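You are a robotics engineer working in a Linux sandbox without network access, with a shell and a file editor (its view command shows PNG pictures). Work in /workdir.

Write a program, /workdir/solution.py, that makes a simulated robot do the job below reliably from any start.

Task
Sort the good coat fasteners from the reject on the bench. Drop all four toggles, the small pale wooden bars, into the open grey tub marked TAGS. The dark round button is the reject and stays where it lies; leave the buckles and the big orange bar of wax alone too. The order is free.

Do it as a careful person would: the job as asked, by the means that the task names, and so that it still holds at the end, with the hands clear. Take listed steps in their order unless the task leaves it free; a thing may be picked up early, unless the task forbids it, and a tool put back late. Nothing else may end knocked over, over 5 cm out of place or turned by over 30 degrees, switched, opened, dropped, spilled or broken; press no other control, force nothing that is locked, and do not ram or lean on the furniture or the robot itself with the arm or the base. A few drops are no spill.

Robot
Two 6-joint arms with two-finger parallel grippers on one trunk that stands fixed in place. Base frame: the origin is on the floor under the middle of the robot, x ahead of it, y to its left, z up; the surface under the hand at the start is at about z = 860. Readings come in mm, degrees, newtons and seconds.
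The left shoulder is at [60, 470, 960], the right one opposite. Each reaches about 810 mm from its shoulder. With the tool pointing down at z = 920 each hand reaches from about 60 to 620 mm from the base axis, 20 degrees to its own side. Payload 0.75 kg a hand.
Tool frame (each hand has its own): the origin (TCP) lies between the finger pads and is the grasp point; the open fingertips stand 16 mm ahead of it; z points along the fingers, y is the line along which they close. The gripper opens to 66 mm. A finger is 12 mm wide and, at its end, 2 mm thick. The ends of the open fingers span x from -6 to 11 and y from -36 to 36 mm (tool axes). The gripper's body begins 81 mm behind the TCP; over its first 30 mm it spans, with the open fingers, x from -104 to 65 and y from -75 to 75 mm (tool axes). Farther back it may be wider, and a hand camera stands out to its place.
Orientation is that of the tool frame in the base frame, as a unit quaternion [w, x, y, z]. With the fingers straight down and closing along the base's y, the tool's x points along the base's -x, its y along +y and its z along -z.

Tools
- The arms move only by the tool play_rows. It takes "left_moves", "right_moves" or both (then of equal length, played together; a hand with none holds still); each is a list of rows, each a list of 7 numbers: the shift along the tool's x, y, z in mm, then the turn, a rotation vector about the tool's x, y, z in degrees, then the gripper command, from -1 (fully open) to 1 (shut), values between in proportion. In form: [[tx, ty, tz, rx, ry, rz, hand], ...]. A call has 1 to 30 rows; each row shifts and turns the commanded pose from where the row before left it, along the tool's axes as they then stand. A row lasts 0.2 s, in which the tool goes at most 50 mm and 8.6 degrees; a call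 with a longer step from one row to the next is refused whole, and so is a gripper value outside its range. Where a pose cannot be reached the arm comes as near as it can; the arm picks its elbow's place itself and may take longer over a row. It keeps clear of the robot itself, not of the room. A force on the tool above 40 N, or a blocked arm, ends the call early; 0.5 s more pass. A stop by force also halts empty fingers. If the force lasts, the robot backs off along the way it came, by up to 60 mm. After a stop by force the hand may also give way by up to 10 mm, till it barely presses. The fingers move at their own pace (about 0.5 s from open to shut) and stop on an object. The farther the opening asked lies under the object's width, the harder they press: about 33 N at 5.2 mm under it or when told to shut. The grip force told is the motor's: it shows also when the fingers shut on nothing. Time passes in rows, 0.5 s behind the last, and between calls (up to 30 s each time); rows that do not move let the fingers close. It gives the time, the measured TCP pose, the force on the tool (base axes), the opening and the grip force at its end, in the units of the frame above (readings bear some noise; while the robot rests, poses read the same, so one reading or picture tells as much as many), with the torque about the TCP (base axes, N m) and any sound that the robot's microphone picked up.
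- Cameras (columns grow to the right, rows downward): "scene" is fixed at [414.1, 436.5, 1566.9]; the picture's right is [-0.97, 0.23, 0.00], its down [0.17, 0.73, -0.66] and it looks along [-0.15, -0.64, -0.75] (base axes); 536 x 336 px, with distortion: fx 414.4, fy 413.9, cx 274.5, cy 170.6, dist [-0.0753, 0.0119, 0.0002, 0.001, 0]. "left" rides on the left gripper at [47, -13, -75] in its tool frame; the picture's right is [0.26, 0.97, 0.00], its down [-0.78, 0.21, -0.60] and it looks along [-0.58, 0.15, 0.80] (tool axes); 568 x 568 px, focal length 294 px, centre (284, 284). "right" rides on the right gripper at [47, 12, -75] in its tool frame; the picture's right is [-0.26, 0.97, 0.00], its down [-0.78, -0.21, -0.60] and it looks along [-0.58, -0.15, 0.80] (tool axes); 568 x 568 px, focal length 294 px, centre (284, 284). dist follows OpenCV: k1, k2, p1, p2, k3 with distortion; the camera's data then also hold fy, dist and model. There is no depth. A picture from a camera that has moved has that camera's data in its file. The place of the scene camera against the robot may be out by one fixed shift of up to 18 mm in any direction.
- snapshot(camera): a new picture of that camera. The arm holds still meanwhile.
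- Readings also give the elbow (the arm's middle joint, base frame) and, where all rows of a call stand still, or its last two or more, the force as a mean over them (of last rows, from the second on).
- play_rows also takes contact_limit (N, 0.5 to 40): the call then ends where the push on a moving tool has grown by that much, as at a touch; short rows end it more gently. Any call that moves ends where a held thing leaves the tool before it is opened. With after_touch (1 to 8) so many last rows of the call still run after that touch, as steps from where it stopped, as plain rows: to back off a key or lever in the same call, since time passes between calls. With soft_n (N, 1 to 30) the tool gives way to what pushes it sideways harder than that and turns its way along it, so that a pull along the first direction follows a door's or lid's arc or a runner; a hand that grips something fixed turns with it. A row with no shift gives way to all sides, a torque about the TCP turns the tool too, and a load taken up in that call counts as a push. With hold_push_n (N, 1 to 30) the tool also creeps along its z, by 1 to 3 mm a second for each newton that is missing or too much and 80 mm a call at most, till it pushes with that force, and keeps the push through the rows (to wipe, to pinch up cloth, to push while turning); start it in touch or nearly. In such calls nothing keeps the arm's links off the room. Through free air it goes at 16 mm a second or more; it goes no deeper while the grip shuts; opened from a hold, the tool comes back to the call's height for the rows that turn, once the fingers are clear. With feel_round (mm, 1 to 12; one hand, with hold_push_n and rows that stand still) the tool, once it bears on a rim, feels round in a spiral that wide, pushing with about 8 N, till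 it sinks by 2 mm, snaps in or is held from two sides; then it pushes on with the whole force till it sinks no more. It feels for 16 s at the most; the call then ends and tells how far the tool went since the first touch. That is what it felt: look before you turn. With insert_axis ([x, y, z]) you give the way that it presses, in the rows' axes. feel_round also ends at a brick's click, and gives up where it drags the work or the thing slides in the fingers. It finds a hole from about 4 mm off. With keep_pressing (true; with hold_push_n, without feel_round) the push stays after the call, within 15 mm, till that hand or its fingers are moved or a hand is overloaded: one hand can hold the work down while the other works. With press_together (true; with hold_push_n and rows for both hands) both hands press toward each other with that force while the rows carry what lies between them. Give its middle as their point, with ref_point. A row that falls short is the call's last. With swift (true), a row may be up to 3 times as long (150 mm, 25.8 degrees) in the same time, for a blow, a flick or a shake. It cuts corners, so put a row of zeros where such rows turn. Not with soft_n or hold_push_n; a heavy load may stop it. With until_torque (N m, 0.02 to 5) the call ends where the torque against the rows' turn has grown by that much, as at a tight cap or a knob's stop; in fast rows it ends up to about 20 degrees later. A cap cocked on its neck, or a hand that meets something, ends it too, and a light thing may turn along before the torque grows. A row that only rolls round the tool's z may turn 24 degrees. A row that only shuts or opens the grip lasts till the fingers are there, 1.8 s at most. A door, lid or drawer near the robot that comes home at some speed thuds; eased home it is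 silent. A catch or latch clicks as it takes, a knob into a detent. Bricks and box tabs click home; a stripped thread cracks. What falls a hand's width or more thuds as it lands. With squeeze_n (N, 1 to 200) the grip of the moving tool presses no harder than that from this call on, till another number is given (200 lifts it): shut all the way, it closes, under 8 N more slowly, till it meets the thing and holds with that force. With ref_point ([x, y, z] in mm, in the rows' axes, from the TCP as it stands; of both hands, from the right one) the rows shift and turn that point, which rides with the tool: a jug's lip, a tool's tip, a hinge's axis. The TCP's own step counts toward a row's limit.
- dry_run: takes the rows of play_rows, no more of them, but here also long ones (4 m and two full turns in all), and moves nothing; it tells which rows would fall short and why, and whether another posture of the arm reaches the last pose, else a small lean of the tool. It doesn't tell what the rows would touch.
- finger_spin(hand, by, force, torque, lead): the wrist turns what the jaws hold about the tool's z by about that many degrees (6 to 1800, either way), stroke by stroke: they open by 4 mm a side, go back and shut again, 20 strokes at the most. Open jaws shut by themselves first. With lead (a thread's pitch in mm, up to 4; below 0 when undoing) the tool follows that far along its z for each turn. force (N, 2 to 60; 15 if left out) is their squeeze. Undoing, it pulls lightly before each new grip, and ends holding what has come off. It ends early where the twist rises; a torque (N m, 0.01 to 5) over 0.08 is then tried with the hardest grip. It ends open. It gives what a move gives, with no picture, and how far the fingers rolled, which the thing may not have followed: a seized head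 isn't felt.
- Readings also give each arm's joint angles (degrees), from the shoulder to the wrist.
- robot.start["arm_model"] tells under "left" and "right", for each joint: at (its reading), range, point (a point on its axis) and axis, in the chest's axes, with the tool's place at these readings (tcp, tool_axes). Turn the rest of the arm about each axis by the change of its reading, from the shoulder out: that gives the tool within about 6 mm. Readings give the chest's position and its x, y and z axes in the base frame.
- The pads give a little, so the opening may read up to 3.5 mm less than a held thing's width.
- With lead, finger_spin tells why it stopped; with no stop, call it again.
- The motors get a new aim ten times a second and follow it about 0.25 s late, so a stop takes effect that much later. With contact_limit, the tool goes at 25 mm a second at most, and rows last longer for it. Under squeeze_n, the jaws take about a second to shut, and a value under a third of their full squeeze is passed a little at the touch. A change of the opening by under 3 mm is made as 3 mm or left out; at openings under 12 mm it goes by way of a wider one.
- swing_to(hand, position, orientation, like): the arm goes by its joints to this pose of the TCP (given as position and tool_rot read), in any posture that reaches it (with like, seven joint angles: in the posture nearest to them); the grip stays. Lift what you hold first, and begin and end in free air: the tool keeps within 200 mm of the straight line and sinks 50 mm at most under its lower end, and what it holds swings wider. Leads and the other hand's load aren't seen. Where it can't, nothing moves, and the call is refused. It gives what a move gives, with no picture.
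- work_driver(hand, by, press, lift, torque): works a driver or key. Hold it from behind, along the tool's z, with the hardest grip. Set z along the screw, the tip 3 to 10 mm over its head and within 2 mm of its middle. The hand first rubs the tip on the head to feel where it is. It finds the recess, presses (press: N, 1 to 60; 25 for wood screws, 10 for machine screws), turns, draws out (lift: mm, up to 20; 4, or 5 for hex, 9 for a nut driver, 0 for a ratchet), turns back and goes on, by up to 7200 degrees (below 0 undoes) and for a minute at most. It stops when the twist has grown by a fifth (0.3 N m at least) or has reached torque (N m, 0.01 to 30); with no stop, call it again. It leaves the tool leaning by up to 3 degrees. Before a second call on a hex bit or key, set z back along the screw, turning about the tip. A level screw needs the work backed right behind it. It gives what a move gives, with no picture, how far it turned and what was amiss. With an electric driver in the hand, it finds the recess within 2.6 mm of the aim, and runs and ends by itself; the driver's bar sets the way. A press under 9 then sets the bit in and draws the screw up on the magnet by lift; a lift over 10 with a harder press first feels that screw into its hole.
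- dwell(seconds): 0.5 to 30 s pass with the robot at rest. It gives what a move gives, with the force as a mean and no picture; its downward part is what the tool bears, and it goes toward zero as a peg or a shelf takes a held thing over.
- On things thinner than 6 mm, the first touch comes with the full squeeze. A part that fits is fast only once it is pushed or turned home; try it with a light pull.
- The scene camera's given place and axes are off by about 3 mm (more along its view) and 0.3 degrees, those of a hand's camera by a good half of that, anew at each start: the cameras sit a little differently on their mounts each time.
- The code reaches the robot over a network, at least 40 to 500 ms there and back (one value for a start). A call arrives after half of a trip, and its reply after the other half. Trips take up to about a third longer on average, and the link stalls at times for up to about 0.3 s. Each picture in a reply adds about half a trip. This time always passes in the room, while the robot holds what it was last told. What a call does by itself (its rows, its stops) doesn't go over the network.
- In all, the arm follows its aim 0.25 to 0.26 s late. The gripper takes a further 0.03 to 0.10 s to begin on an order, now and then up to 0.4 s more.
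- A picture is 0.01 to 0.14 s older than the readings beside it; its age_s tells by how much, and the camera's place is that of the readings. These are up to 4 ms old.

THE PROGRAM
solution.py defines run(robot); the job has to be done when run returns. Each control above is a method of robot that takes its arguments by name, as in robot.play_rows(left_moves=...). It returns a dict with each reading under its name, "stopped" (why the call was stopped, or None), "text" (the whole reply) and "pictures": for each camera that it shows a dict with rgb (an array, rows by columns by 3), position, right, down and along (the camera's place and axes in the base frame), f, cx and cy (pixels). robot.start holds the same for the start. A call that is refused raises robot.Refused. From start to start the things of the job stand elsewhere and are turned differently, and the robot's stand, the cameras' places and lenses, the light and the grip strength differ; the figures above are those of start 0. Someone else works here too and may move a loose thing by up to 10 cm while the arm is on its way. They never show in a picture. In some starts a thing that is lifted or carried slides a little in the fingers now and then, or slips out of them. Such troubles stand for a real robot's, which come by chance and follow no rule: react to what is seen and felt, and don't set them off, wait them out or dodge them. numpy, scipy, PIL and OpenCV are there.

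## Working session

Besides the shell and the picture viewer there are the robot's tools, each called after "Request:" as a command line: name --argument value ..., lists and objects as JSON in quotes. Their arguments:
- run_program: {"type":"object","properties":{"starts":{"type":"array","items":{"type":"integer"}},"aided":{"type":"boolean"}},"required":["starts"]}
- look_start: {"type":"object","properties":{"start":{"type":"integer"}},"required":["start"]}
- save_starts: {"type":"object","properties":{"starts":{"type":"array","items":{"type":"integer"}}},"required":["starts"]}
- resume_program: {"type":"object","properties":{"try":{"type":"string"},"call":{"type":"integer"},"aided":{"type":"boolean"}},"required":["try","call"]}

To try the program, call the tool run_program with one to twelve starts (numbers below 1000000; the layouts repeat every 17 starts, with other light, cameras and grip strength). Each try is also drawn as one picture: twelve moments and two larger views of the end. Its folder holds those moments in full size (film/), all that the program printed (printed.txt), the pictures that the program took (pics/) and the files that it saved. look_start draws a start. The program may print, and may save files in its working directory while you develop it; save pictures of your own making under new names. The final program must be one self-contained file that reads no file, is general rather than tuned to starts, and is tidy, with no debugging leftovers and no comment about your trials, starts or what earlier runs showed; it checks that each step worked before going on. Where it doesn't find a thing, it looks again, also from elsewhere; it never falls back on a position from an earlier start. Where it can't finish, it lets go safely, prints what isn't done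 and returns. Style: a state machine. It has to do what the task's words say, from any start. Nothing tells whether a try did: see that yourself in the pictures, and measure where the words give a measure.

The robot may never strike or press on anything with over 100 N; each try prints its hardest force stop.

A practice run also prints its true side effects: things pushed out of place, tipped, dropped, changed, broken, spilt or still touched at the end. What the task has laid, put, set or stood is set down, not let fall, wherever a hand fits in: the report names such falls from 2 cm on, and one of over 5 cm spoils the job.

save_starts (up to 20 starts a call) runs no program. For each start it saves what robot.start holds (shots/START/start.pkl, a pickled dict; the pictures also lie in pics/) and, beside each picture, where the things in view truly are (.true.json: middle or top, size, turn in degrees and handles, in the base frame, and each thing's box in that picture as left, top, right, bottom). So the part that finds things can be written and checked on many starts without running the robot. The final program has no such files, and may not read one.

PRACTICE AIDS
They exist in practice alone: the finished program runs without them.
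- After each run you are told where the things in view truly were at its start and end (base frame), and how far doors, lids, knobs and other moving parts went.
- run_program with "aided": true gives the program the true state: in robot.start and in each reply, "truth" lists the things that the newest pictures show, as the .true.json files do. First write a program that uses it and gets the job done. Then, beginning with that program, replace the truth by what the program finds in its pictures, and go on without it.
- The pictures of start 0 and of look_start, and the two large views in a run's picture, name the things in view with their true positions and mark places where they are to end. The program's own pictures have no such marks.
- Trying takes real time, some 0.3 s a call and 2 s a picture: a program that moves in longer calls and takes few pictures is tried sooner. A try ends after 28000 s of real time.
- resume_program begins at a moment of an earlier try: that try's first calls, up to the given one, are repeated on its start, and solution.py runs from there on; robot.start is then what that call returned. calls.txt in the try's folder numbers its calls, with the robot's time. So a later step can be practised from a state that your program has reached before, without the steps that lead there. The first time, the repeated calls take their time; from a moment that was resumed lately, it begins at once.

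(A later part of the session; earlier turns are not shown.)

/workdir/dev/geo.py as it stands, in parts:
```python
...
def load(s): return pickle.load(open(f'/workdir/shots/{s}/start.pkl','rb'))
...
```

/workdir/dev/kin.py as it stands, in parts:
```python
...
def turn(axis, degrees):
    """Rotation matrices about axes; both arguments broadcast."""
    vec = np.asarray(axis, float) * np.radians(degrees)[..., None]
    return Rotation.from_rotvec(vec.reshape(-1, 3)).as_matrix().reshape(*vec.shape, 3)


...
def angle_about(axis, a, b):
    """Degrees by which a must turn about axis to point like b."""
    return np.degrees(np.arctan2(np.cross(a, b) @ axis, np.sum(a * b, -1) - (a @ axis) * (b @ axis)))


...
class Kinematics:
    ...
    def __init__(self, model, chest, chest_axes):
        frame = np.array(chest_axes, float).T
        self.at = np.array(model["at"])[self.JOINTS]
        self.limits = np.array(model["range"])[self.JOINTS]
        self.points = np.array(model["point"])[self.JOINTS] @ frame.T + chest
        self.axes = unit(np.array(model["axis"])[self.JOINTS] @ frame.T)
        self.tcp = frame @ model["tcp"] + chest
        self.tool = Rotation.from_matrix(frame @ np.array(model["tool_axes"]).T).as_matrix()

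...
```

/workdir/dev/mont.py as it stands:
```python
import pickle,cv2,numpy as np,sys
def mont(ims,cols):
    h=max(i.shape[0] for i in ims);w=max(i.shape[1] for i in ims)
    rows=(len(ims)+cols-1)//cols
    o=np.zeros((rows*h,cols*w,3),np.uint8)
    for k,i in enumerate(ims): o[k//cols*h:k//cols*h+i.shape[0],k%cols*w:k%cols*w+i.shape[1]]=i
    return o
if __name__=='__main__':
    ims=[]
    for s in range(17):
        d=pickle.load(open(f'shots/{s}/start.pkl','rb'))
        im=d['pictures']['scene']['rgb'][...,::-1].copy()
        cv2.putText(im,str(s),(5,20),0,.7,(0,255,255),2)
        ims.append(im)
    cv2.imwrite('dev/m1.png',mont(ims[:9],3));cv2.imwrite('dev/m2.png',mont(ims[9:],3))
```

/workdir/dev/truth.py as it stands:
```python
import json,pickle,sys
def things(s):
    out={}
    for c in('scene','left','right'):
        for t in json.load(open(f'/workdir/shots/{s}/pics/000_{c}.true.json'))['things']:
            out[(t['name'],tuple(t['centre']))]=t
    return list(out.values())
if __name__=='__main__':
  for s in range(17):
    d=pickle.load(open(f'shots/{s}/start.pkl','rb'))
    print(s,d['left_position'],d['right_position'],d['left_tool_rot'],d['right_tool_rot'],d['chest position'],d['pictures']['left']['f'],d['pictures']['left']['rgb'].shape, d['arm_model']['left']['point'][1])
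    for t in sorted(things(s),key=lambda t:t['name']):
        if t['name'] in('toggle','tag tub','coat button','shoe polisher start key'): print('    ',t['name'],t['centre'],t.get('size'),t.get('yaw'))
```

Request:
run_program --starts '[2,0,7,13]' --aided true

```text
start 2: the program ran to its end; ended at 98 s after 63 calls; force stops 0; side effects: none; picture: runs/004_start2/film.png
truly, at the start (base frame, mm): toggle middle [427.0, -125.0, 865.0], turned 76.0 degrees; tag tub middle [504.0, 21.0, 890.0], turned 16.0 degrees; toggle middle [332.0, -104.0, 865.0], turned 138.0 degrees; toggle middle [445.0, 205.0, 865.0], turned 144.0 degrees; toggle middle [329.0, 170.0, 865.0], turned 101.0 degrees; belt buckle middle [371.0, 270.0, 864.0], turned -90.0 degrees; shoe polisher start key middle [558.0, -160.0, 1020.0], slid to -0.0 (shut 0.0, open 2.0); coat button middle [367.0, -230.0, 863.0], turned -90.0 degrees; shoe polisher stop key middle [558.0, -220.0, 1020.0], slid to -0.0 (shut 0.0, open 2.0); belt buckle middle [371.0, 380.0, 864.0], turned -90.0 degrees; bar of shoe wax middle [347.0, -360.0, 875.0], turned -6.0 degrees; ultrasonic cleaner power switch middle [506.0, 355.0, 907.0], slid to -0.0 (shut 0.0, open 16.0); ultrasonic cleaner timer dial middle [505.0, 420.0, 907.0], turned to 0.0 degrees (shut 0.0, open 70.0)
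truly, at the end (base frame, mm): toggle middle [427.0, -125.0, 865.0], turned 76.0 degrees; tag tub middle [504.0, 21.0, 890.0], turned 16.0 degrees; toggle middle [332.0, -104.0, 865.0], turned 138.0 degrees; toggle middle [445.0, 205.0, 865.0], turned 144.0 degrees; toggle middle [329.0, 170.0, 865.0], turned 101.0 degrees; belt buckle middle [371.0, 270.0, 864.0], turned -90.0 degrees; coat button middle [367.0, -230.0, 863.0], turned -90.0 degrees; shoe polisher stop key middle [558.0, -220.0, 1020.0], slid to -0.0 (shut 0.0, open 2.0); bar of shoe wax middle [347.0, -360.0, 875.0], turned -6.0 degrees; shoe polisher start key middle [558.0, -160.0, 1020.0], slid to -0.0 (shut 0.0, open 2.0); belt buckle middle [371.0, 380.0, 864.0], turned -90.0 degrees; ultrasonic cleaner power switch middle [506.0, 355.0, 907.0], slid to -0.0 (shut 0.0, open 16.0); ultrasonic cleaner timer dial middle [505.0, 420.0, 907.0], turned to 0.0 degrees (shut 0.0, open 70.0); shoe polisher brush middle [640.0, -370.0, 995.0], turned to 0.0 degrees (shut 0.0, open 360.0); ultrasonic cleaner lid middle [625.0, 450.0, 977.0], turned to -0.0 degrees (shut 0.0, open 100.0); ultrasonic cleaner start key middle [513.0, 510.0, 893.0], slid to -0.0 (shut 0.0, open 2.0)
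truly, parts that move: shoe polisher start key slides from 0 (shut) to 2 (open) mm: -0 at the start, -0 to -0 on the way, -0 at the end; shoe polisher stop key slides from 0 (shut) to 2 (open) mm: -0 at the start, -0 to -0 on the way, -0 at the end; ultrasonic cleaner power switch slides from 0 (shut) to 16 (open) mm: -0 at the start, -0 to -0 on the way, -0 at the end; ultrasonic cleaner timer dial turns from 0 (shut) to 70 (open) degrees: 0 at the start, 0 to 0 on the way, 0 at the end; ultrasonic cleaner start key slides from 0 (shut) to 2 (open) mm: -0 at the start, -0 to -0 on the way, -0 at the end; ultrasonic cleaner lid turns from 0 (shut) to 100 (open) degrees: -0 at the start, -0 to -0 on the way, -0 at the end; shoe polisher brush turns from 0 (shut) to 360 (open) degrees: 0 at the start, 0 to 0 on the way, 0 at the end

start 0: the program ran to its end; ended at 50 s after 39 calls; force stops 0; side effects: none; picture: runs/004_start0/film.png
truly, at the start (base frame, mm): toggle middle [355.0, -213.0, 865.0], turned 106.0 degrees; tag tub middle [442.0, -39.0, 890.0], turned 23.0 degrees; toggle middle [295.0, -180.0, 865.0], turned -68.0 degrees; toggle middle [321.0, 69.0, 865.0], turned 132.0 degrees; toggle middle [436.0, 94.0, 865.0], turned -63.0 degrees; shoe polisher start key middle [508.0, -210.0, 1020.0], slid to -0.0 (shut 0.0, open 2.0); shoe polisher stop key middle [508.0, -270.0, 1020.0], slid to -0.0 (shut 0.0, open 2.0); belt buckle middle [321.0, 220.0, 864.0], turned -90.0 degrees; coat button middle [370.0, -315.0, 863.0], turned -90.0 degrees; belt buckle middle [321.0, 330.0, 864.0], turned -90.0 degrees; bar of shoe wax middle [350.0, -445.0, 875.0], turned -6.0 degrees; shoe polisher brush middle [590.0, -420.0, 995.0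], turned to 0.0 degrees (shut 0.0, open 360.0)
truly, at the end (base frame, mm): toggle middle [355.0, -213.0, 865.0], turned 106.0 degrees; tag tub middle [442.0, -39.0, 890.0], turned 23.0 degrees; toggle middle [295.0, -180.0, 865.0], turned -68.0 degrees; toggle middle [321.0, 69.0, 865.0], turned 132.0 degrees; toggle middle [436.0, 94.0, 865.0], turned -63.0 degrees; bar of shoe wax middle [350.0, -445.0, 875.0], turned -6.0 degrees; belt buckle middle [321.0, 330.0, 864.0], turned -90.0 degrees; measuring jug middle [400.0, 670.0, 932.0], turned 110.0 degrees; ultrasonic cleaner start key middle [464.0, 460.0, 893.0], slid to -0.0 (shut 0.0, open 2.0); ultrasonic cleaner timer dial middle [455.0, 370.0, 907.0], turned to 0.0 degrees (shut 0.0, open 70.0); coat button middle [370.0, -315.0, 863.0], turned -90.0 degrees; shoe polisher stop key middle [508.0, -270.0, 1020.0], slid to -0.0 (shut 0.0, open 2.0); ultrasonic cleaner power switch middle [456.0, 305.0, 907.0], slid to -0.0 (shut 0.0, open 16.0); leather shoe middle [430.0, -668.0, 906.0], turned -90.0 degrees; ultrasonic cleaner lid middle [575.0, 400.0, 977.0], turned to -0.0 degrees (shut 0.0, open 100.0); shoe polisher brush middle [590.0, -420.0, 995.0], turned to 0.0 degrees (shut 0.0, open 360.0)
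truly, parts that move: shoe polisher start key slides from 0 (shut) to 2 (open) mm: -0 at the start, -0 to -0 on the way, -0 at the end; shoe polisher stop key slides from 0 (shut) to 2 (open) mm: -0 at the start, -0 to -0 on the way, -0 at the end; shoe polisher brush turns from 0 (shut) to 360 (open) degrees: 0 at the start, 0 to 0 on the way, 0 at the end; ultrasonic cleaner lid turns from 0 (shut) to 100 (open) degrees: -0 at the start, -0 to -0 on the way, -0 at the end; ultrasonic cleaner start key slides from 0 (shut) to 2 (open) mm: -0 at the start, -0 to -0 on the way, -0 at the end; ultrasonic cleaner timer dial turns from 0 (shut) to 70 (open) degrees: 0 at the start, 0 to 0 on the way, 0 at the end; ultrasonic cleaner power switch slides from 0 (shut) to 16 (open) mm: -0 at the start, -0 to -0 on the way, -0 at the end

start 7: the program ran to its end; ended at 58 s after 39 calls; force stops 0; side effects: none; picture: runs/004_start7/film.png
truly, at the start (base frame, mm): toggle middle [416.0, -190.0, 865.0], turned 94.0 degrees; tag tub middle [371.0, -56.0, 890.0], turned 6.0 degrees; toggle middle [258.0, -72.0, 865.0], turned 2.0 degrees; toggle middle [344.0, 38.0, 865.0], turned 133.0 degrees; toggle middle [231.0, 140.0, 865.0], turned 176.0 degrees; shoe polisher start key middle [458.0, -160.0, 1020.0], slid to -0.0 (shut 0.0, open 2.0); shoe polisher stop key middle [458.0, -220.0, 1020.0], slid to -0.0 (shut 0.0, open 2.0); belt buckle middle [271.0, 270.0, 864.0], turned -90.0 degrees; coat button middle [320.0, -284.0, 863.0], turned -90.0 degrees; belt buckle middle [271.0, 380.0, 864.0], turned -90.0 degrees; bar of shoe wax middle [300.0, -414.0, 875.0], turned -6.0 degrees; shoe polisher brush middle [540.0, -370.0, 995.0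], turned to 0.0 degrees (shut 0.0, open 360.0); ultrasonic cleaner timer dial middle [405.0, 420.0, 907.0], turned to 0.0 degrees (shut 0.0, open 70.0)
truly, at the end (base frame, mm): toggle middle [416.0, -190.0, 865.0], turned 94.0 degrees; tag tub middle [371.0, -56.0, 890.0], turned 6.0 degrees; toggle middle [258.0, -72.0, 865.0], turned 2.0 degrees; toggle middle [344.0, 38.0, 865.0], turned 133.0 degrees; toggle middle [231.0, 140.0, 865.0], turned 176.0 degrees; bar of shoe wax middle [300.0, -414.0, 875.0], turned -6.0 degrees; ultrasonic cleaner timer dial middle [405.0, 420.0, 907.0], turned to 0.0 degrees (shut 0.0, open 70.0); ultrasonic cleaner start key middle [414.0, 510.0, 893.0], slid to -0.0 (shut 0.0, open 2.0); ultrasonic cleaner power switch middle [406.0, 355.0, 907.0], slid to -0.0 (shut 0.0, open 16.0); leather shoe middle [380.0, -618.0, 906.0], turned -90.0 degrees; ultrasonic cleaner lid middle [525.0, 450.0, 977.0], turned to -0.0 degrees (shut 0.0, open 100.0); belt buckle middle [271.0, 270.0, 864.0], turned -90.0 degrees; measuring jug middle [350.0, 720.0, 932.0], turned 110.0 degrees; coat button middle [320.0, -284.0, 863.0], turned -90.0 degrees; shoe polisher brush middle [540.0, -370.0, 995.0], turned to 0.0 degrees (shut 0.0, open 360.0); shoe polisher stop key middle [458.0, -220.0, 1020.0], slid to -0.0 (shut 0.0, open 2.0)
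truly, parts that move: shoe polisher start key slides from 0 (shut) to 2 (open) mm: -0 at the start, -0 to -0 on the way, -0 at the end; shoe polisher stop key slides from 0 (shut) to 2 (open) mm: -0 at the start, -0 to -0 on the way, -0 at the end; shoe polisher brush turns from 0 (shut) to 360 (open) degrees: 0 at the start, 0 to 0 on the way, 0 at the end; ultrasonic cleaner timer dial turns from 0 (shut) to 70 (open) degrees: 0 at the start, 0 to 0 on the way, 0 at the end; ultrasonic cleaner lid turns from 0 (shut) to 100 (open) degrees: -0 at the start, -0 to -0 on the way, -0 at the end; ultrasonic cleaner start key slides from 0 (shut) to 2 (open) mm: -0 at the start, -0 to -0 on the way, -0 at the end; ultrasonic cleaner power switch slides from 0 (shut) to 16 (open) mm: -0 at the start, -0 to -0 on the way, -0 at the end

start 13: the program ran to its end; ended at 59 s after 39 calls; force stops 0; side effects: none; picture: runs/004_start13/film.png
truly, at the start (base frame, mm): toggle middle [440.0, -178.0, 865.0], turned -39.0 degrees; tag tub middle [539.0, -23.0, 890.0], turned -176.0 degrees; toggle middle [363.0, -199.0, 865.0], turned 159.0 degrees; toggle middle [497.0, 78.0, 865.0], turned -65.0 degrees; toggle middle [357.0, -26.0, 865.0], turned 136.0 degrees; belt buckle middle [371.0, 220.0, 864.0], turned -90.0 degrees; shoe polisher start key middle [558.0, -210.0, 1020.0], slid to -0.0 (shut 0.0, open 2.0); coat button middle [420.0, -244.0, 863.0], turned -90.0 degrees; shoe polisher stop key middle [558.0, -270.0, 1020.0], slid to -0.0 (shut 0.0, open 2.0); belt buckle middle [371.0, 330.0, 864.0], turned -90.0 degrees; bar of shoe wax middle [400.0, -374.0, 875.0], turned -6.0 degrees; ultrasonic cleaner power switch middle [506.0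, 305.0, 907.0], slid to -0.0 (shut 0.0, open 16.0); ultrasonic cleaner timer dial middle [505.0, 370.0, 907.0], turned to 0.0 degrees (shut 0.0, open 70.0)
truly, at the end (base frame, mm): toggle middle [440.0, -178.0, 865.0], turned -39.0 degrees; tag tub middle [539.0, -23.0, 890.0], turned -176.0 degrees; toggle middle [363.0, -199.0, 865.0], turned 159.0 degrees; toggle middle [497.0, 78.0, 865.0], turned -65.0 degrees; toggle middle [357.0, -26.0, 865.0], turned 136.0 degrees; bar of shoe wax middle [400.0, -374.0, 875.0], turned -6.0 degrees; belt buckle middle [371.0, 330.0, 864.0], turned -90.0 degrees; measuring jug middle [450.0, 670.0, 932.0], turned 110.0 degrees; ultrasonic cleaner start key middle [514.0, 460.0, 893.0], slid to -0.0 (shut 0.0, open 2.0); ultrasonic cleaner timer dial middle [505.0, 370.0, 907.0], turned to 0.0 degrees (shut 0.0, open 70.0); ultrasonic cleaner power switch middle [506.0, 305.0, 907.0], slid to -0.0 (shut 0.0, open 16.0); shoe polisher stop key middle [558.0, -270.0, 1020.0], slid to -0.0 (shut 0.0, open 2.0); belt buckle middle [371.0, 220.0, 864.0], turned -90.0 degrees; coat button middle [420.0, -244.0, 863.0], turned -90.0 degrees; leather shoe middle [480.0, -668.0, 906.0], turned -90.0 degrees; ultrasonic cleaner lid middle [625.0, 400.0, 977.0], turned to -0.0 degrees (shut 0.0, open 100.0)
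truly, parts that move: shoe polisher start key slides from 0 (shut) to 2 (open) mm: -0 at the start, -0 to -0 on the way, -0 at the end; shoe polisher stop key slides from 0 (shut) to 2 (open) mm: -0 at the start, -0 to -0 on the way, -0 at the end; ultrasonic cleaner power switch slides from 0 (shut) to 16 (open) mm: -0 at the start, -0 to -0 on the way, -0 at the end; ultrasonic cleaner timer dial turns from 0 (shut) to 70 (open) degrees: 0 at the start, 0 to 0 on the way, 0 at the end; ultrasonic cleaner lid turns from 0 (shut) to 100 (open) degrees: -0 at the start, -0 to -0 on the way, -0 at the end; shoe polisher brush turns from 0 (shut) to 360 (open) degrees: 0 at the start, 0 to 0 on the way, 0 at the end; ultrasonic cleaner start key slides from 0 (shut) to 2 (open) mm: -0 at the start, -0 to -0 on the way, -0 at the end
```

```bash
cd /workdir; cat > dev/m.py <<'E'
from geo import *
from mont import mont
st,log,mv=pickle.load(open('runs/004_start2/log.pkl','rb'))
ims=[]
for i,r in enumerate(log):
    im=r['pictures'][r['cam']]['rgb'][...,::-1].copy()
    cv2.putText(im,str(i)+r['tag'],(5,20),0,.7,(0,255,255),2);ims.append(im)
cv2.imwrite('dev/m1.png',cv2.resize(mont(ims[:18],6),None,fx=.5,fy=.5,interpolation=cv2.INTER_AREA))
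g=lambda im:(255*(im/255.)**.6).astype(np.uint8)
cv2.imwrite('dev/m2.png',mont([g(i[:340]) for i in ims[18:]],4))
E
python3 dev/m.py
```

```text
(no output)
```

View /workdir/dev/m1.png

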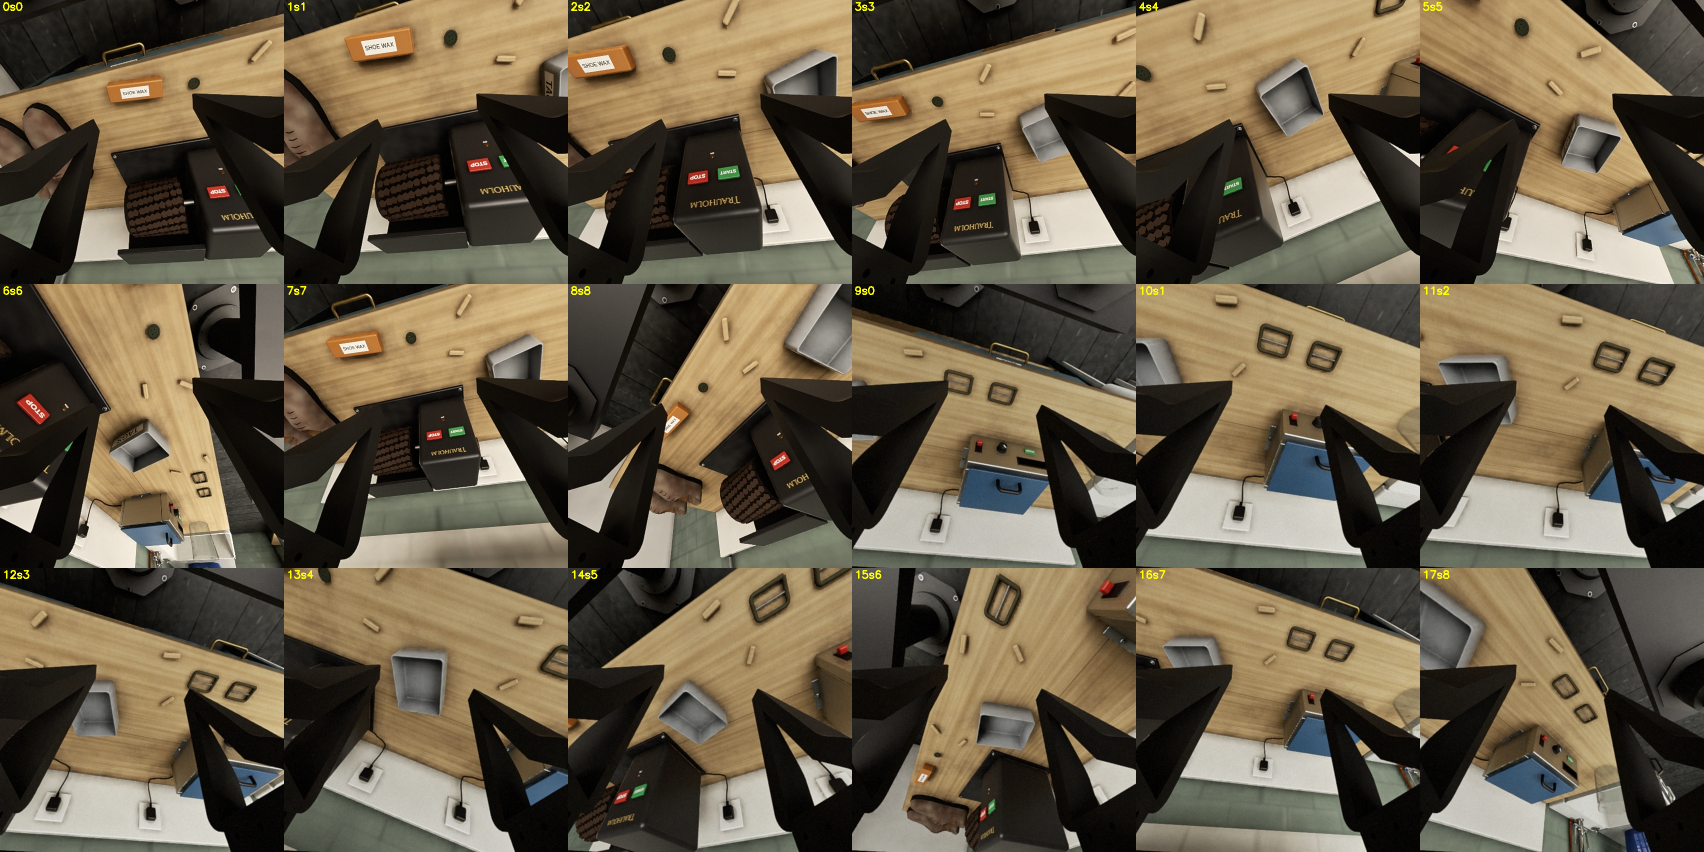

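View /workdir/dev/m2.png

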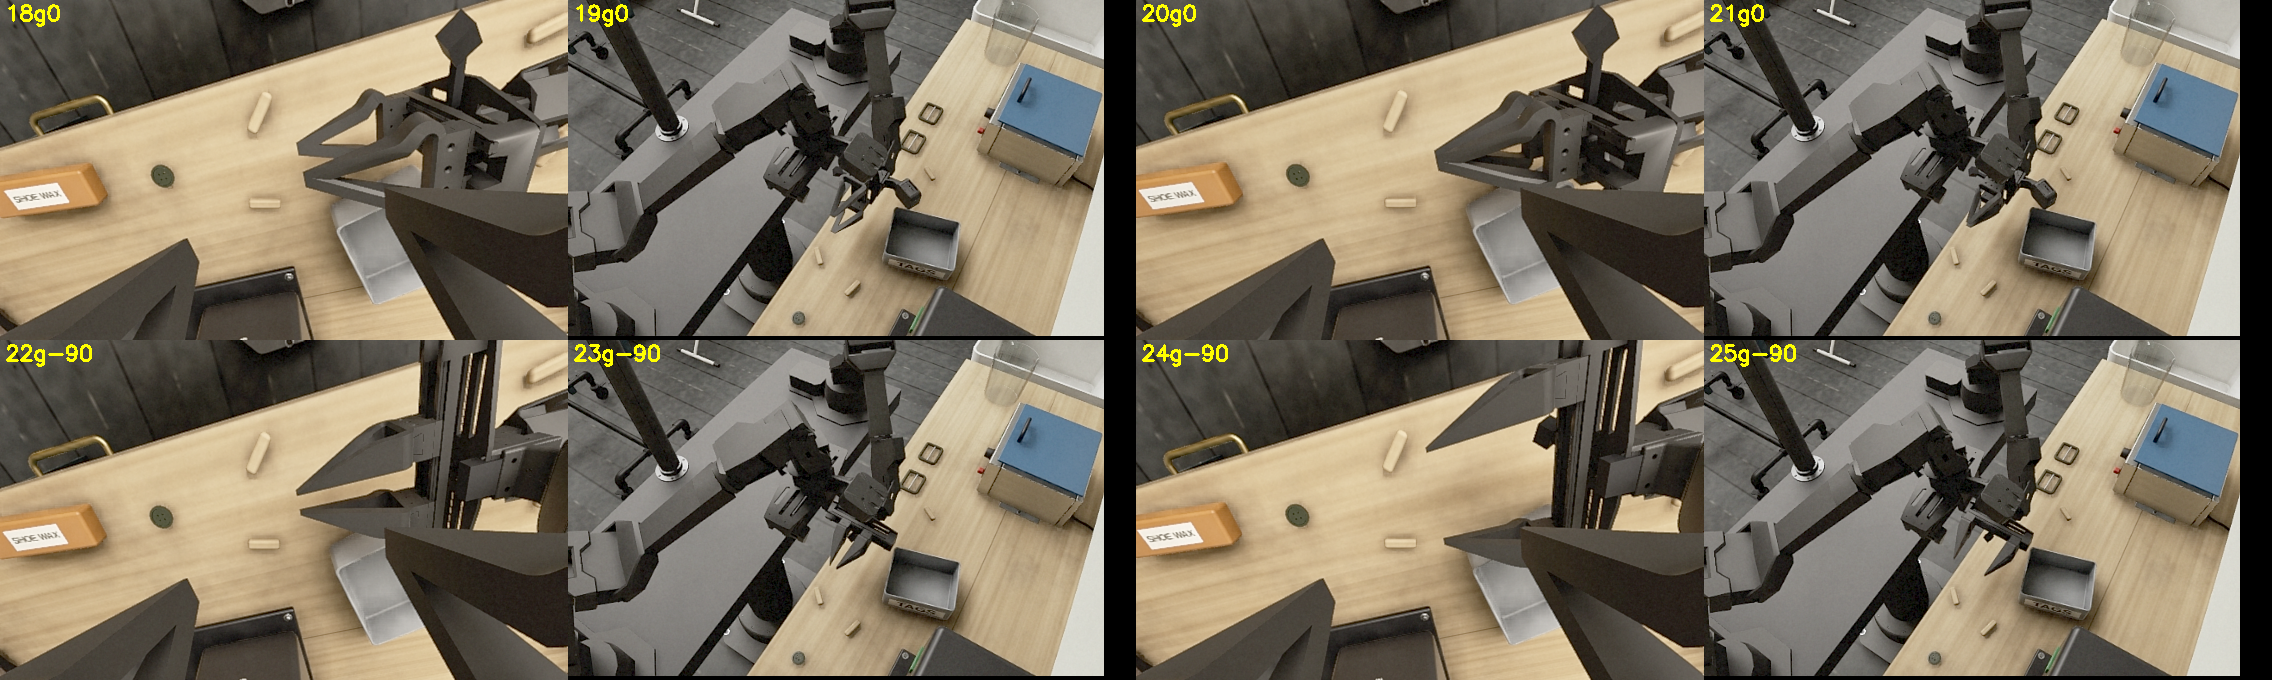

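```bash
cd /workdir; mkdir -p src; cat > src/a_base.py <<'E'
"""Drops the four wooden toggles on the bench into the grey tub and leaves everything else alone.

The hand cameras survey the bench and, from the same pictures, measure the arms' joint offsets.
A state machine then fetches one toggle at a time along collision-checked paths, looks again
before every grasp and every release, and ends by counting the toggles in the tub.
Units are millimetres and degrees; poses are in the base frame.
"""
import itertools
from dataclasses import dataclass

import cv2
import numpy as np
from scipy import ndimage
from scipy.optimize import least_squares
from scipy.sparse.csgraph import shortest_path
from scipy.spatial.transform import Rotation

BENCH_Z = 860.0
TOGGLE_COUNT = 4
TOGGLE_SIZE = np.array([40.0, 12.0, 10.0])
TUB_SIZE = np.array([140.0, 110.0, 60.0])
TUB_WALL = 3.0
FULL_OPENING = 66.0
TIP_REACH = 16.0
SEARCH_AREA = ((150.0, -480.0), (760.0, 480.0))

UP = np.array([0.0, 0.0, 1.0])
POINTING_DOWN = np.diag([-1.0, 1.0, -1.0])


# ---------------------------------------------------------------- geometry

def unit(v):
    v = np.asarray(v, float)
    return v / np.linalg.norm(v, axis=-1, keepdims=True)


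def turn(axis, degrees):
    """Rotation matrices about axes; both arguments broadcast."""
    vec = np.asarray(axis, float) * np.radians(degrees)[..., None]
    return Rotation.from_rotvec(vec.reshape(-1, 3)).as_matrix().reshape(*vec.shape, 3)


def apply(rot, v):
    return (rot @ np.asarray(v)[..., None])[..., 0]


def inverse(rot):
    return np.swapaxes(rot, -1, -2)


def angle_about(axis, a, b):
    """Degrees by which a must turn about axis to point like b."""
    return np.degrees(np.arctan2(np.cross(a, b) @ axis, np.sum(a * b, -1) - (a @ axis) * (b @ axis)))


def wrap(degrees, period=360.0):
    return (degrees + period / 2) % period - period / 2


def combinations_of(*values):
    """One array per argument, together running through all their combinations."""
    return [grid.ravel() for grid in np.meshgrid(*values, indexing="ij")]


def tool_axes(yaw, lean=0.0, toward=0.0):
    """The tool pointing down, turned by yaw, its fingers then swung by lean toward a compass angle."""
    return turn(turn(UP, toward)[..., 1], -np.asarray(lean)) @ turn(UP, yaw) @ POINTING_DOWN


@dataclass(eq=False)
class Box:
    """An upright box, turned about the vertical by yaw."""
    centre: np.ndarray
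    size: np.ndarray
    yaw: float = 0.0

    @classmethod
    def between(cls, low, high):
        return cls(np.add(low, high) / 2, np.subtract(high, low))

    def local(self, points):
        return (points - self.centre) @ turn(UP, self.yaw)

    def world(self, points):
        return points @ turn(UP, self.yaw).T + self.centre

    def corners(self):
        return self.world(np.array(list(itertools.product((-0.5, 0.5), repeat=3))) * self.size)

    def distance(self, points):
        """Signed distance to the surface."""
        beyond = np.abs(self.local(points)) - self.size / 2
        return np.linalg.norm(np.maximum(beyond, 0), axis=-1) + np.minimum(beyond.max(-1), 0)

    def covers(self, point, margin=0.0):
        """Whether the point lies over or under the box's footprint."""
        return bool(np.all(np.abs(self.local(point)[:2]) < self.size[:2] / 2 + margin))

    def gap_to(self, other):
        return float(np.linalg.norm((self.centre - other.centre)[:2]))


class Kinematics:
    """Forward and inverse kinematics of one arm with a spherical wrist."""
    JOINTS = [0, 1, 3, 4, 5, 6]

    def __init__(self, model, chest, chest_axes):
        frame = np.array(chest_axes, float).T
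        self.at = np.array(model["at"])[self.JOINTS]
        self.limits = np.array(model["range"])[self.JOINTS]
        self.points = np.array(model["point"])[self.JOINTS] @ frame.T + chest
        self.axes = unit(np.array(model["axis"])[self.JOINTS] @ frame.T)
        self.tcp = frame @ model["tcp"] + chest
        self.tool = Rotation.from_matrix(frame @ np.array(model["tool_axes"]).T).as_matrix()

    def forward(self, q):
        """The TCP, the tool's axes and the places of the six joints."""
        q = np.asarray(q, float)
        rot, shift, joints = np.eye(3), np.zeros(q.shape[:-1] + (3,)), []
        for j, (axis, point) in enumerate(zip(self.axes, self.points)):
            joints.append(apply(rot, point) + shift)
            rot = rot @ turn(axis, q[..., j] - self.at[j])
            shift = joints[-1] - apply(rot, point)
        return apply(rot, self.tcp) + shift, rot @ self.tool, np.stack(joints, -2)

    def solve(self, pos, rot):
        """Elbow-up joint angles for tool poses; out of reach, the elbow comes out straight."""
        shoulder, elbow, wrist = self.points[[1, 2, 4]]
        upper, fore = elbow - shoulder, wrist - elbow
        a, b = np.linalg.norm(upper), np.linalg.norm(fore)
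        goal = pos + apply(rot @ self.tool.T, wrist - self.tcp) - shoulder
        waist = angle_about(self.axes[0], wrist - shoulder, goal)
        cosine = np.clip((np.sum(goal ** 2, -1) - a * a - b * b) / (2 * a * b), -1, 1)
        bend = np.degrees(np.arccos(cosine)) - angle_about(self.axes[2], upper, fore)
        lift = angle_about(self.axes[1], upper + apply(turn(self.axes[2], bend), fore),
                           apply(turn(self.axes[0], -waist), goal))
        angles = [waist, lift, bend]
        rest = inverse(turn(self.axes[0], waist) @ turn(self.axes[1], lift) @ turn(self.axes[2], bend)) @ rot
        for axis, column in zip(self.axes[3:], (2, 2, 0)):
            angles.append(angle_about(axis, self.tool[:, column], rest[..., column]))
            rest = turn(axis, -angles[-1]) @ rest
        return wrap(np.stack(angles, -1) + self.at)

    def comfortable(self, q):
        """Whether postures keep off the joint limits, the straight elbow and the straight wrist."""
        low, high = self.limits[:, 0] + 7, self.limits[:, 1] - 7
        low[2], low[3], high[3], low[4] = 30, -85, 85, 15
        return np.all((q > low) & (q < high), axis=-1)
E
cat > src/b_see.py <<'E'


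# ---------------------------------------------------------------- seeing

class View:
    """A picture from a hand camera, placed with the arm's current calibration."""

    def __init__(self, picture, arm):
        self.rgb, self.arm, self.reading = picture["rgb"], arm, arm.reading.copy()
        self.focal = picture["f"]
        self.middle = np.array([picture["cx"], picture["cy"]])
        tcp, tool, _ = arm.kin.forward(self.reading)
        self.mount_pos = tool.T @ (picture["position"] - tcp)
        self.mount_rot = tool.T @ np.column_stack([picture["right"], picture["down"], picture["along"]])

    def pose(self):
        tcp, tool, _ = self.arm.kin.forward(self.reading + self.arm.offset)
        return tcp + tool @ (self.mount_pos + self.arm.camera_shift), tool @ self.mount_rot

    def bearings(self, pixels):
        """Rays through pixels, in the camera's axes."""
        flat = (np.asarray(pixels, float) + 0.5 - self.middle) / self.focal
        return np.column_stack([flat, np.ones(len(flat))])

    def on_level(self, pixels, z):
        """Where the rays through pixels meet the level z."""
        pos, rot = self.pose()
        rays = self.bearings(pixels) @ rot.T
        return pos + rays * ((z - pos[2]) / np.minimum(rays[:, 2:], -0.05))

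    def colours(self):
        return Colours(self.rgb, self.rgb)


class Colours:
    """Sorts pixels into wood and grey, judged against the wood in the whole picture."""

    def __init__(self, rgb, whole):
        level, warmth, redness = self.describe(whole[::4, ::4])
        woody = (warmth > 0.35) & (warmth < 1.2) & (level > np.log(90))
        usual = [np.median(a[woody]) for a in (level, warmth, redness)] if woody.sum() > 200 else (5.1, 0.6, 0.2)
        self.level, self.warmth, self.redness = (a - b for a, b in zip(self.describe(rgb), usual))
        self.wood = ((self.level > -1.0) & (self.warmth > -0.27) & (self.warmth < 0.65)
                     & (np.abs(self.redness - 0.3 * self.warmth) < 0.13))
        self.grey = (self.level > -1.0) & (self.warmth < -0.33) & (self.warmth > -1.0)

    @staticmethod
    def describe(rgb):
        red, green, blue = np.log(cv2.GaussianBlur(rgb.astype(np.float32), (0, 0), 0.7) + 4).transpose(2, 0, 1)
        return (red + green) / 2, red - blue, red - green


class TopView(Colours):
    """A picture redrawn as a map of the level z; rows run along x, columns along y."""

    def __init__(self, view, z, area=SEARCH_AREA, cell=1.0):
        self.origin, self.cell, self.z = np.array(area[0], float), cell, z
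        self.eye, rot = view.pose()
        xs, ys = (np.arange(low, high, cell) for low, high in zip(*area))
        rays = (np.dstack([*np.meshgrid(xs, ys, indexing="ij"), np.full((len(xs), len(ys)), z)]) - self.eye) @ rot
        pixels = rays[..., :2] / np.maximum(rays[..., 2:], 1e-3) * view.focal + view.middle - 0.5
        pixels = np.clip(pixels, -9, 9999).astype(np.float32)
        self.seen = np.all((pixels > 0) & (pixels < np.array(view.rgb.shape[1::-1]) - 1), axis=-1)
        super().__init__(cv2.remap(view.rgb, pixels, None, cv2.INTER_LINEAR), view.rgb)

    def cells(self, xy):
        return (xy - self.origin) / self.cell

    def sample(self, layer, xy):
        return ndimage.map_coordinates(layer, np.moveaxis(self.cells(xy), -1, 0), output=float, order=1)

    def silhouette(self, points):
        """Mask of the cells that the hull of these points hides from the camera."""
        spread = (self.eye[2] - self.z) / np.maximum(self.eye[2] - points[:, 2:], 5.0)
        cells = self.cells(self.eye[:2] + (points[:, :2] - self.eye[:2]) * spread)
        hull = cv2.convexHull(np.round(cells[:, ::-1] * 16).astype(np.int32))
        return cv2.fillConvexPoly(np.zeros(self.seen.shape, np.uint8), hull, 1, shift=4)


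def match_features(views):
    """SIFT matches between all pairs of views: the two views' indices and the two bearings."""
    sift, matcher = cv2.SIFT_create(nfeatures=900, contrastThreshold=0.015), cv2.BFMatcher()
    features = []
    for view in views:
        grey = (255 * (cv2.cvtColor(view.rgb, cv2.COLOR_RGB2GRAY) / 255) ** 0.7).astype(np.uint8)
        keys, descriptors = sift.detectAndCompute(grey, None)
        features.append((view.bearings(np.array([key.pt for key in keys]) - 0.25), descriptors))
    matches = []
    for i, j in itertools.combinations(range(len(views)), 2):
        for best, second in matcher.knnMatch(features[i][1], features[j][1], k=2):
            a, b = features[i][0][best.queryIdx], features[j][0][best.trainIdx]
            on_fingers = np.linalg.norm(a - b) < 0.02
            if best.distance < 0.7 * second.distance and not on_fingers:
                matches.append((i, j, a, b))
    return [np.array(column) for column in zip(*matches)]


def calibrate(views, arms):
    """Sets the joint offsets and camera shifts that make matched rays meet; gives their miss in pixels."""
    first, second, bearing_a, bearing_b = match_features(views)
    spread = np.array([0.8, 0.8, 0.8, 3.0, 3.0, 3.0, 1.0, 1.0, 1.0])

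    def misses(x):
        for arm, values in zip(arms, x.reshape(len(arms), -1) * spread):
            arm.offset, arm.camera_shift = values[:6], values[6:]
        pos, rot = map(np.array, zip(*(view.pose() for view in views)))
        a, b, base = apply(rot[first], bearing_a), apply(rot[second], bearing_b), pos[second] - pos[first]
        across_a, across_b = np.cross(base, a), np.cross(base, b)
        return views[0].focal * np.sum(across_a * b, 1) / np.sqrt(np.sum(across_a ** 2 + across_b ** 2, 1) + 1e-9)

    def residuals(x, scale):
        miss = misses(x) / scale
        return np.concatenate([np.sign(miss) * np.sqrt(np.log1p(miss ** 2)), 3 * x])

    x = np.zeros(len(arms) * len(spread))
    for scale in (10.0, 3.0, 1.0):
        x = least_squares(residuals, x, args=(scale,), max_nfev=25, ftol=1e-5).x
    return float(np.median(np.abs(misses(x))))
E
cat > dev/lib.py <<'E'
import glob,pickle,json,re,sys,types
import numpy as np
sys.path.insert(0,'/workdir/dev')
from mont import mont
from truth import things
src=''.join(open(f).read() for f in sorted(glob.glob('/workdir/src/*.py')))
sol=types.ModuleType('sol');sys.modules['sol']=sol;exec(compile(src,'sol','exec'),sol.__dict__)
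globals().update({k:v for k,v in sol.__dict__.items() if not k.startswith('__')})
np.set_printoptions(precision=1,suppress=True,linewidth=200)
class FakeArm:
    def __init__(s,S,h):
        s.kin=Kinematics(S['arm_model'][h],S['chest position'],S['chest axes']);s.offset=np.zeros(6);s.camera_shift=np.zeros(3);s.name=h
def mkviews(S,log):
    arms={h:FakeArm(S,h) for h in('left','right')};V=[]
    for r in log:
        h=r['cam']
        if h=='scene':continue
        arms[h].reading=np.array(r[h+'_joint angles'])[Kinematics.JOINTS]
        v=View(r['pictures'][h],arms[h]);v.tag=r.get('tag','');v.r=r;V.append(v)
    return arms,V
def pix(v,P):
    pos,rot=v.pose();q=(np.atleast_2d(P)-pos)@rot
    return q[:,:2]/q[:,2:]*v.focal+v.middle-.5
E
cat > dev/m.py <<'E'
from lib import *
ims=[]
for s in range(17):
    S=pickle.load(open(f'shots/{s}/start.pkl','rb'))
    for h in ('left','right'):
        im=S['pictures'][h]['rgb'];c=Colours(im,im)
        o=im[...,::-1].copy();o[c.wood]=o[c.wood]*[.3,1,.3];o[c.grey]=o[c.grey]*[1,.3,1]
        ims.append(o)
cv2.imwrite('dev/m1.png',cv2.resize(mont(ims[:32],8),None,fx=.42,fy=.42,interpolation=cv2.INTER_AREA))
import time
for s in (0,2,7,13):
    S,log,mv=pickle.load(open(f'runs/004_start{s}/log.pkl','rb'))
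    arms,V=mkviews(S,log);V=[v for v in V if v.tag[0]=='s']
    t=time.time();m=calibrate(V,list(arms.values()));print(s,m,time.time()-t)
    for a in arms.values():print(a.offset,a.camera_shift)
    pickle.dump({h:(a.offset,a.camera_shift) for h,a in arms.items()},open(f'dev/cal4_{s}.pkl','wb'))
E
python3 dev/m.py
```

```text
0 13.54763046203933 4.408851861953735
[ 1.3  0.3 -0.4 -3.4 -1.2 -1. ] [-2.1 -1.4 -0. ]
[ 0.5  0.1  0.1 -2.  -0.7  5.3] [-0.4  1.6  0.1]
2 15.70936422164387 4.734737157821655
[-0.4 -0.1 -0.1 -0.6  0.4  0.4] [ 1.2 -0.2  0.1]
[ 1.3  0.  -0.5 -3.3 -2.2 -1.7] [-1.2 -0.2 -0.2]
7 13.695792747330932 4.062568187713623
[-0.1 -0.1  0.2  2.5 -2.5  1.5] [-0.6 -0.7 -0.1]
[-0.4 -0.   0.2 -0.7  0.8  1.8] [-1.5  1.3  0.1]
13 13.906621063704879 3.906656265258789
[ 1.3  0.3 -0.1 -2.1 -2.5 -0.6] [ 0.1 -0.5 -0.2]
[-0.1  0.4  0.1 -1.8  1.3 -0.8] [-1.6 -0.9  0.3]
```

View /workdir/dev/m1.png

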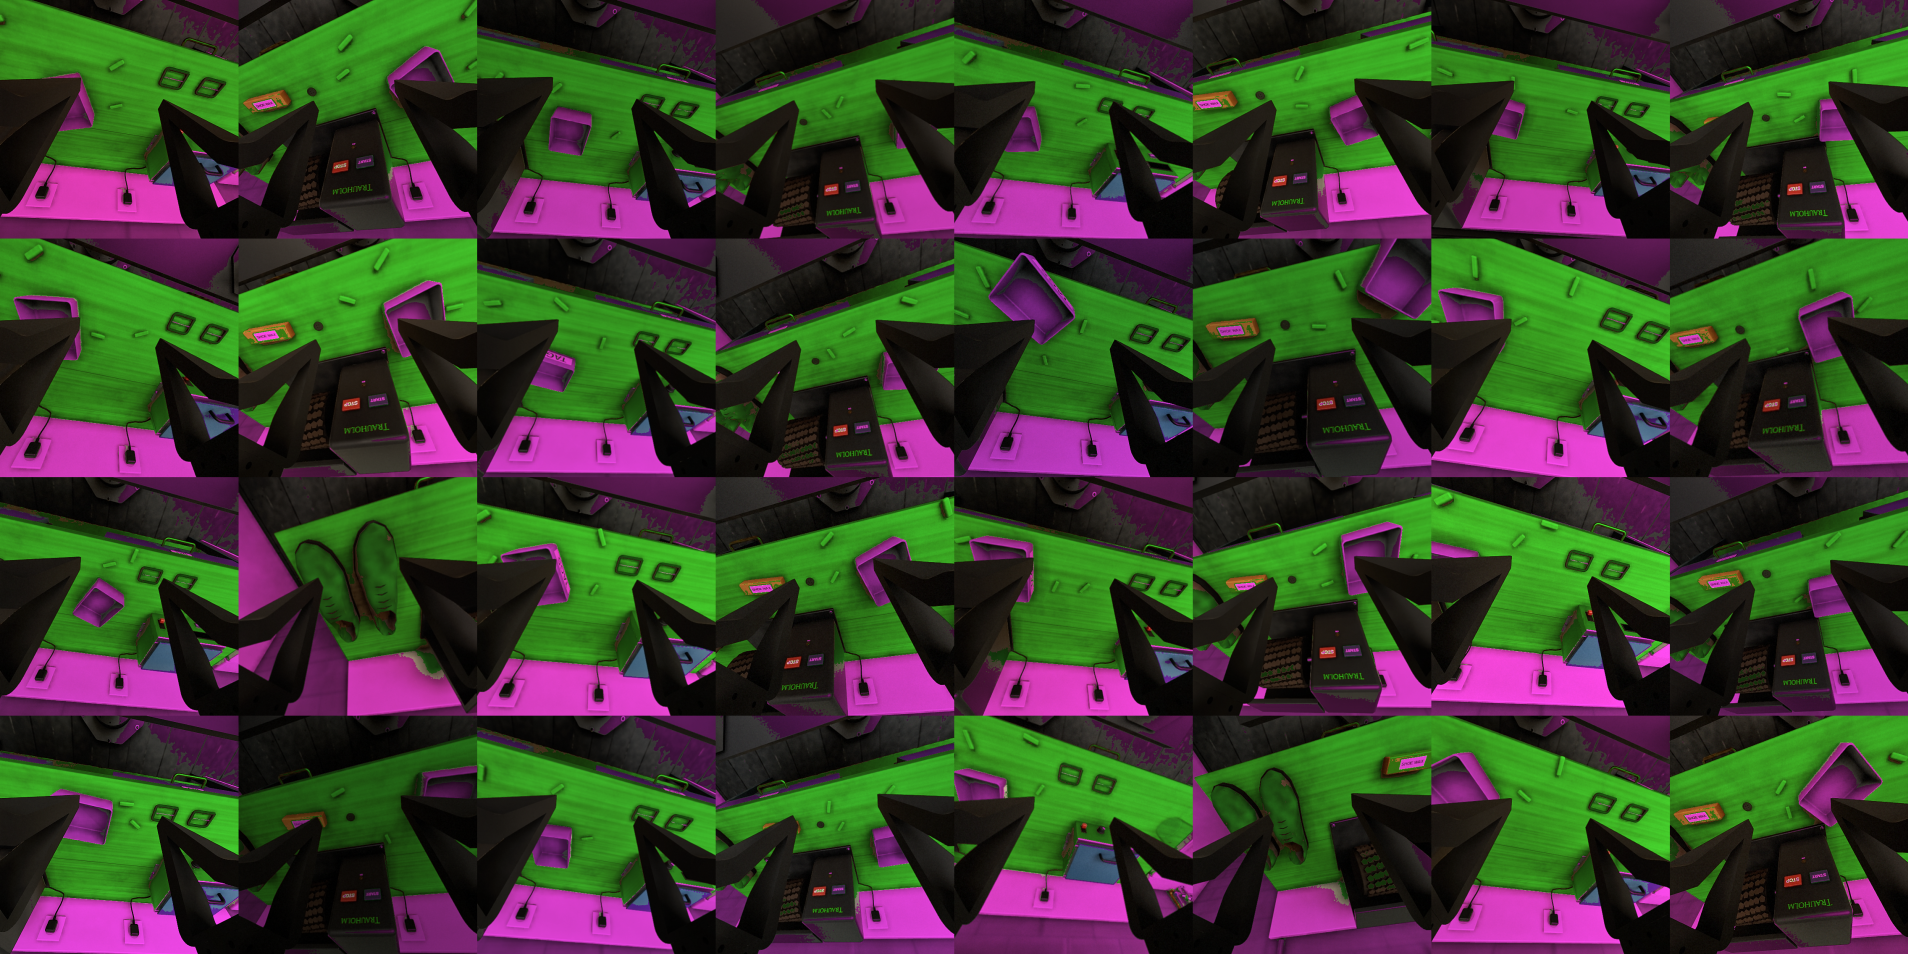

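```bash
cd /workdir; cat > dev/m.py <<'E'
from lib import *
S,log,mv=pickle.load(open(f'runs/004_start2/log.pkl','rb'))
arms,V=mkviews(S,log)
for h,(o,c) in pickle.load(open('dev/cal4_2.pkl','rb')).items(): arms[h].offset,arms[h].camera_shift=o,c
ims=[]
sc=3
for v in V[18:]:
    q=np.array(v.r['left_joint angles'])[Kinematics.JOINTS]+arms['left'].offset
    p,R,J=arms['left'].kin.forward(q);w=v.r['left_grip_width']/2
    im=cv2.resize((255*(v.rgb[:240,268:,::-1]/255.)**.55).astype(np.uint8),None,fx=sc,fy=sc,interpolation=cv2.INTER_CUBIC)
    def line(P,col):
        u=(pix(v,np.array(P,float)@R.T+p)-[268,0]+.5)*sc
        cv2.polylines(im,[np.int32(u*8)],True,col,1,cv2.LINE_AA,3)
    for s in(-1,1):
        secs=[(16,-6,7,3),(-45,-25,25,24),(-75,-25,25,26)]
        for z,x0,x1,t in secs: line([(x0,s*w,z),(x1,s*w,z),(x1,s*(w+t),z),(x0,s*(w+t),z)],(0,255,0))
        for k in range(4): line([[(x0,s*w,z),(x1,s*w,z),(x1,s*(w+t),z),(x0,s*(w+t),z)][k] for z,x0,x1,t in secs+secs[1:2]],(0,255,0))
    for z in(-75,-110): line([(-25,-75,z),(25,-75,z),(25,75,z),(-25,75,z)],(0,0,255))
    for z in(-72,-100): line([(40,-25,z),(66,-25,z),(66,0,z),(40,0,z)],(255,0,255))
    ims.append(im)
cv2.imwrite('dev/m1.png',mont(ims,2))
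# finger tip corners from own camera
for s in(0,2,7,13):
  S,log,mv=pickle.load(open(f'runs/004_start{s}/log.pkl','rb'));arms,V=mkviews(S,log)
  for h in('right','left'):
    W=[v for v in V if v.arm.name==h and v.tag[0]=='s'];m=np.max([v.rgb[...,0] for v in W],0)
    if s==0: cv2.imwrite(f'dev/f{h}.png',m)
    print(W[0].mount_pos,W[0].mount_rot.T.round(3).ravel().tolist())
cv2.imwrite('dev/m2.png',np.hstack([cv2.imread(f'dev/f{h}.png') for h in('right','left')]))
E
python3 dev/m.py
```

```text
[ 47.4  11.6 -75.2] [-0.258, 0.966, 0.001, -0.775, -0.207, -0.597, -0.577, -0.155, 0.802]
[ 47.6 -12.7 -75.1] [0.255, 0.967, -0.0, -0.776, 0.205, -0.597, -0.577, 0.152, 0.802]
[ 47.3  12.3 -75.5] [-0.255, 0.967, -0.001, -0.775, -0.204, -0.598, -0.578, -0.152, 0.802]
[ 46.5 -13.5 -75.5] [0.256, 0.967, 0.001, -0.774, 0.206, -0.598, -0.578, 0.152, 0.801]
[ 46.9  11.6 -75.7] [-0.256, 0.967, -0.001, -0.776, -0.206, -0.596, -0.577, -0.152, 0.803]
[ 48.2 -13.7 -75.2] [0.255, 0.967, -0.0, -0.776, 0.204, -0.596, -0.577, 0.152, 0.803]
[ 47.2  10.9 -74.8] [-0.257, 0.966, -0.001, -0.777, -0.207, -0.594, -0.575, -0.152, 0.804]
[ 48.4 -13.1 -75.3] [0.254, 0.967, 0.0, -0.776, 0.204, -0.597, -0.578, 0.152, 0.802]
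```

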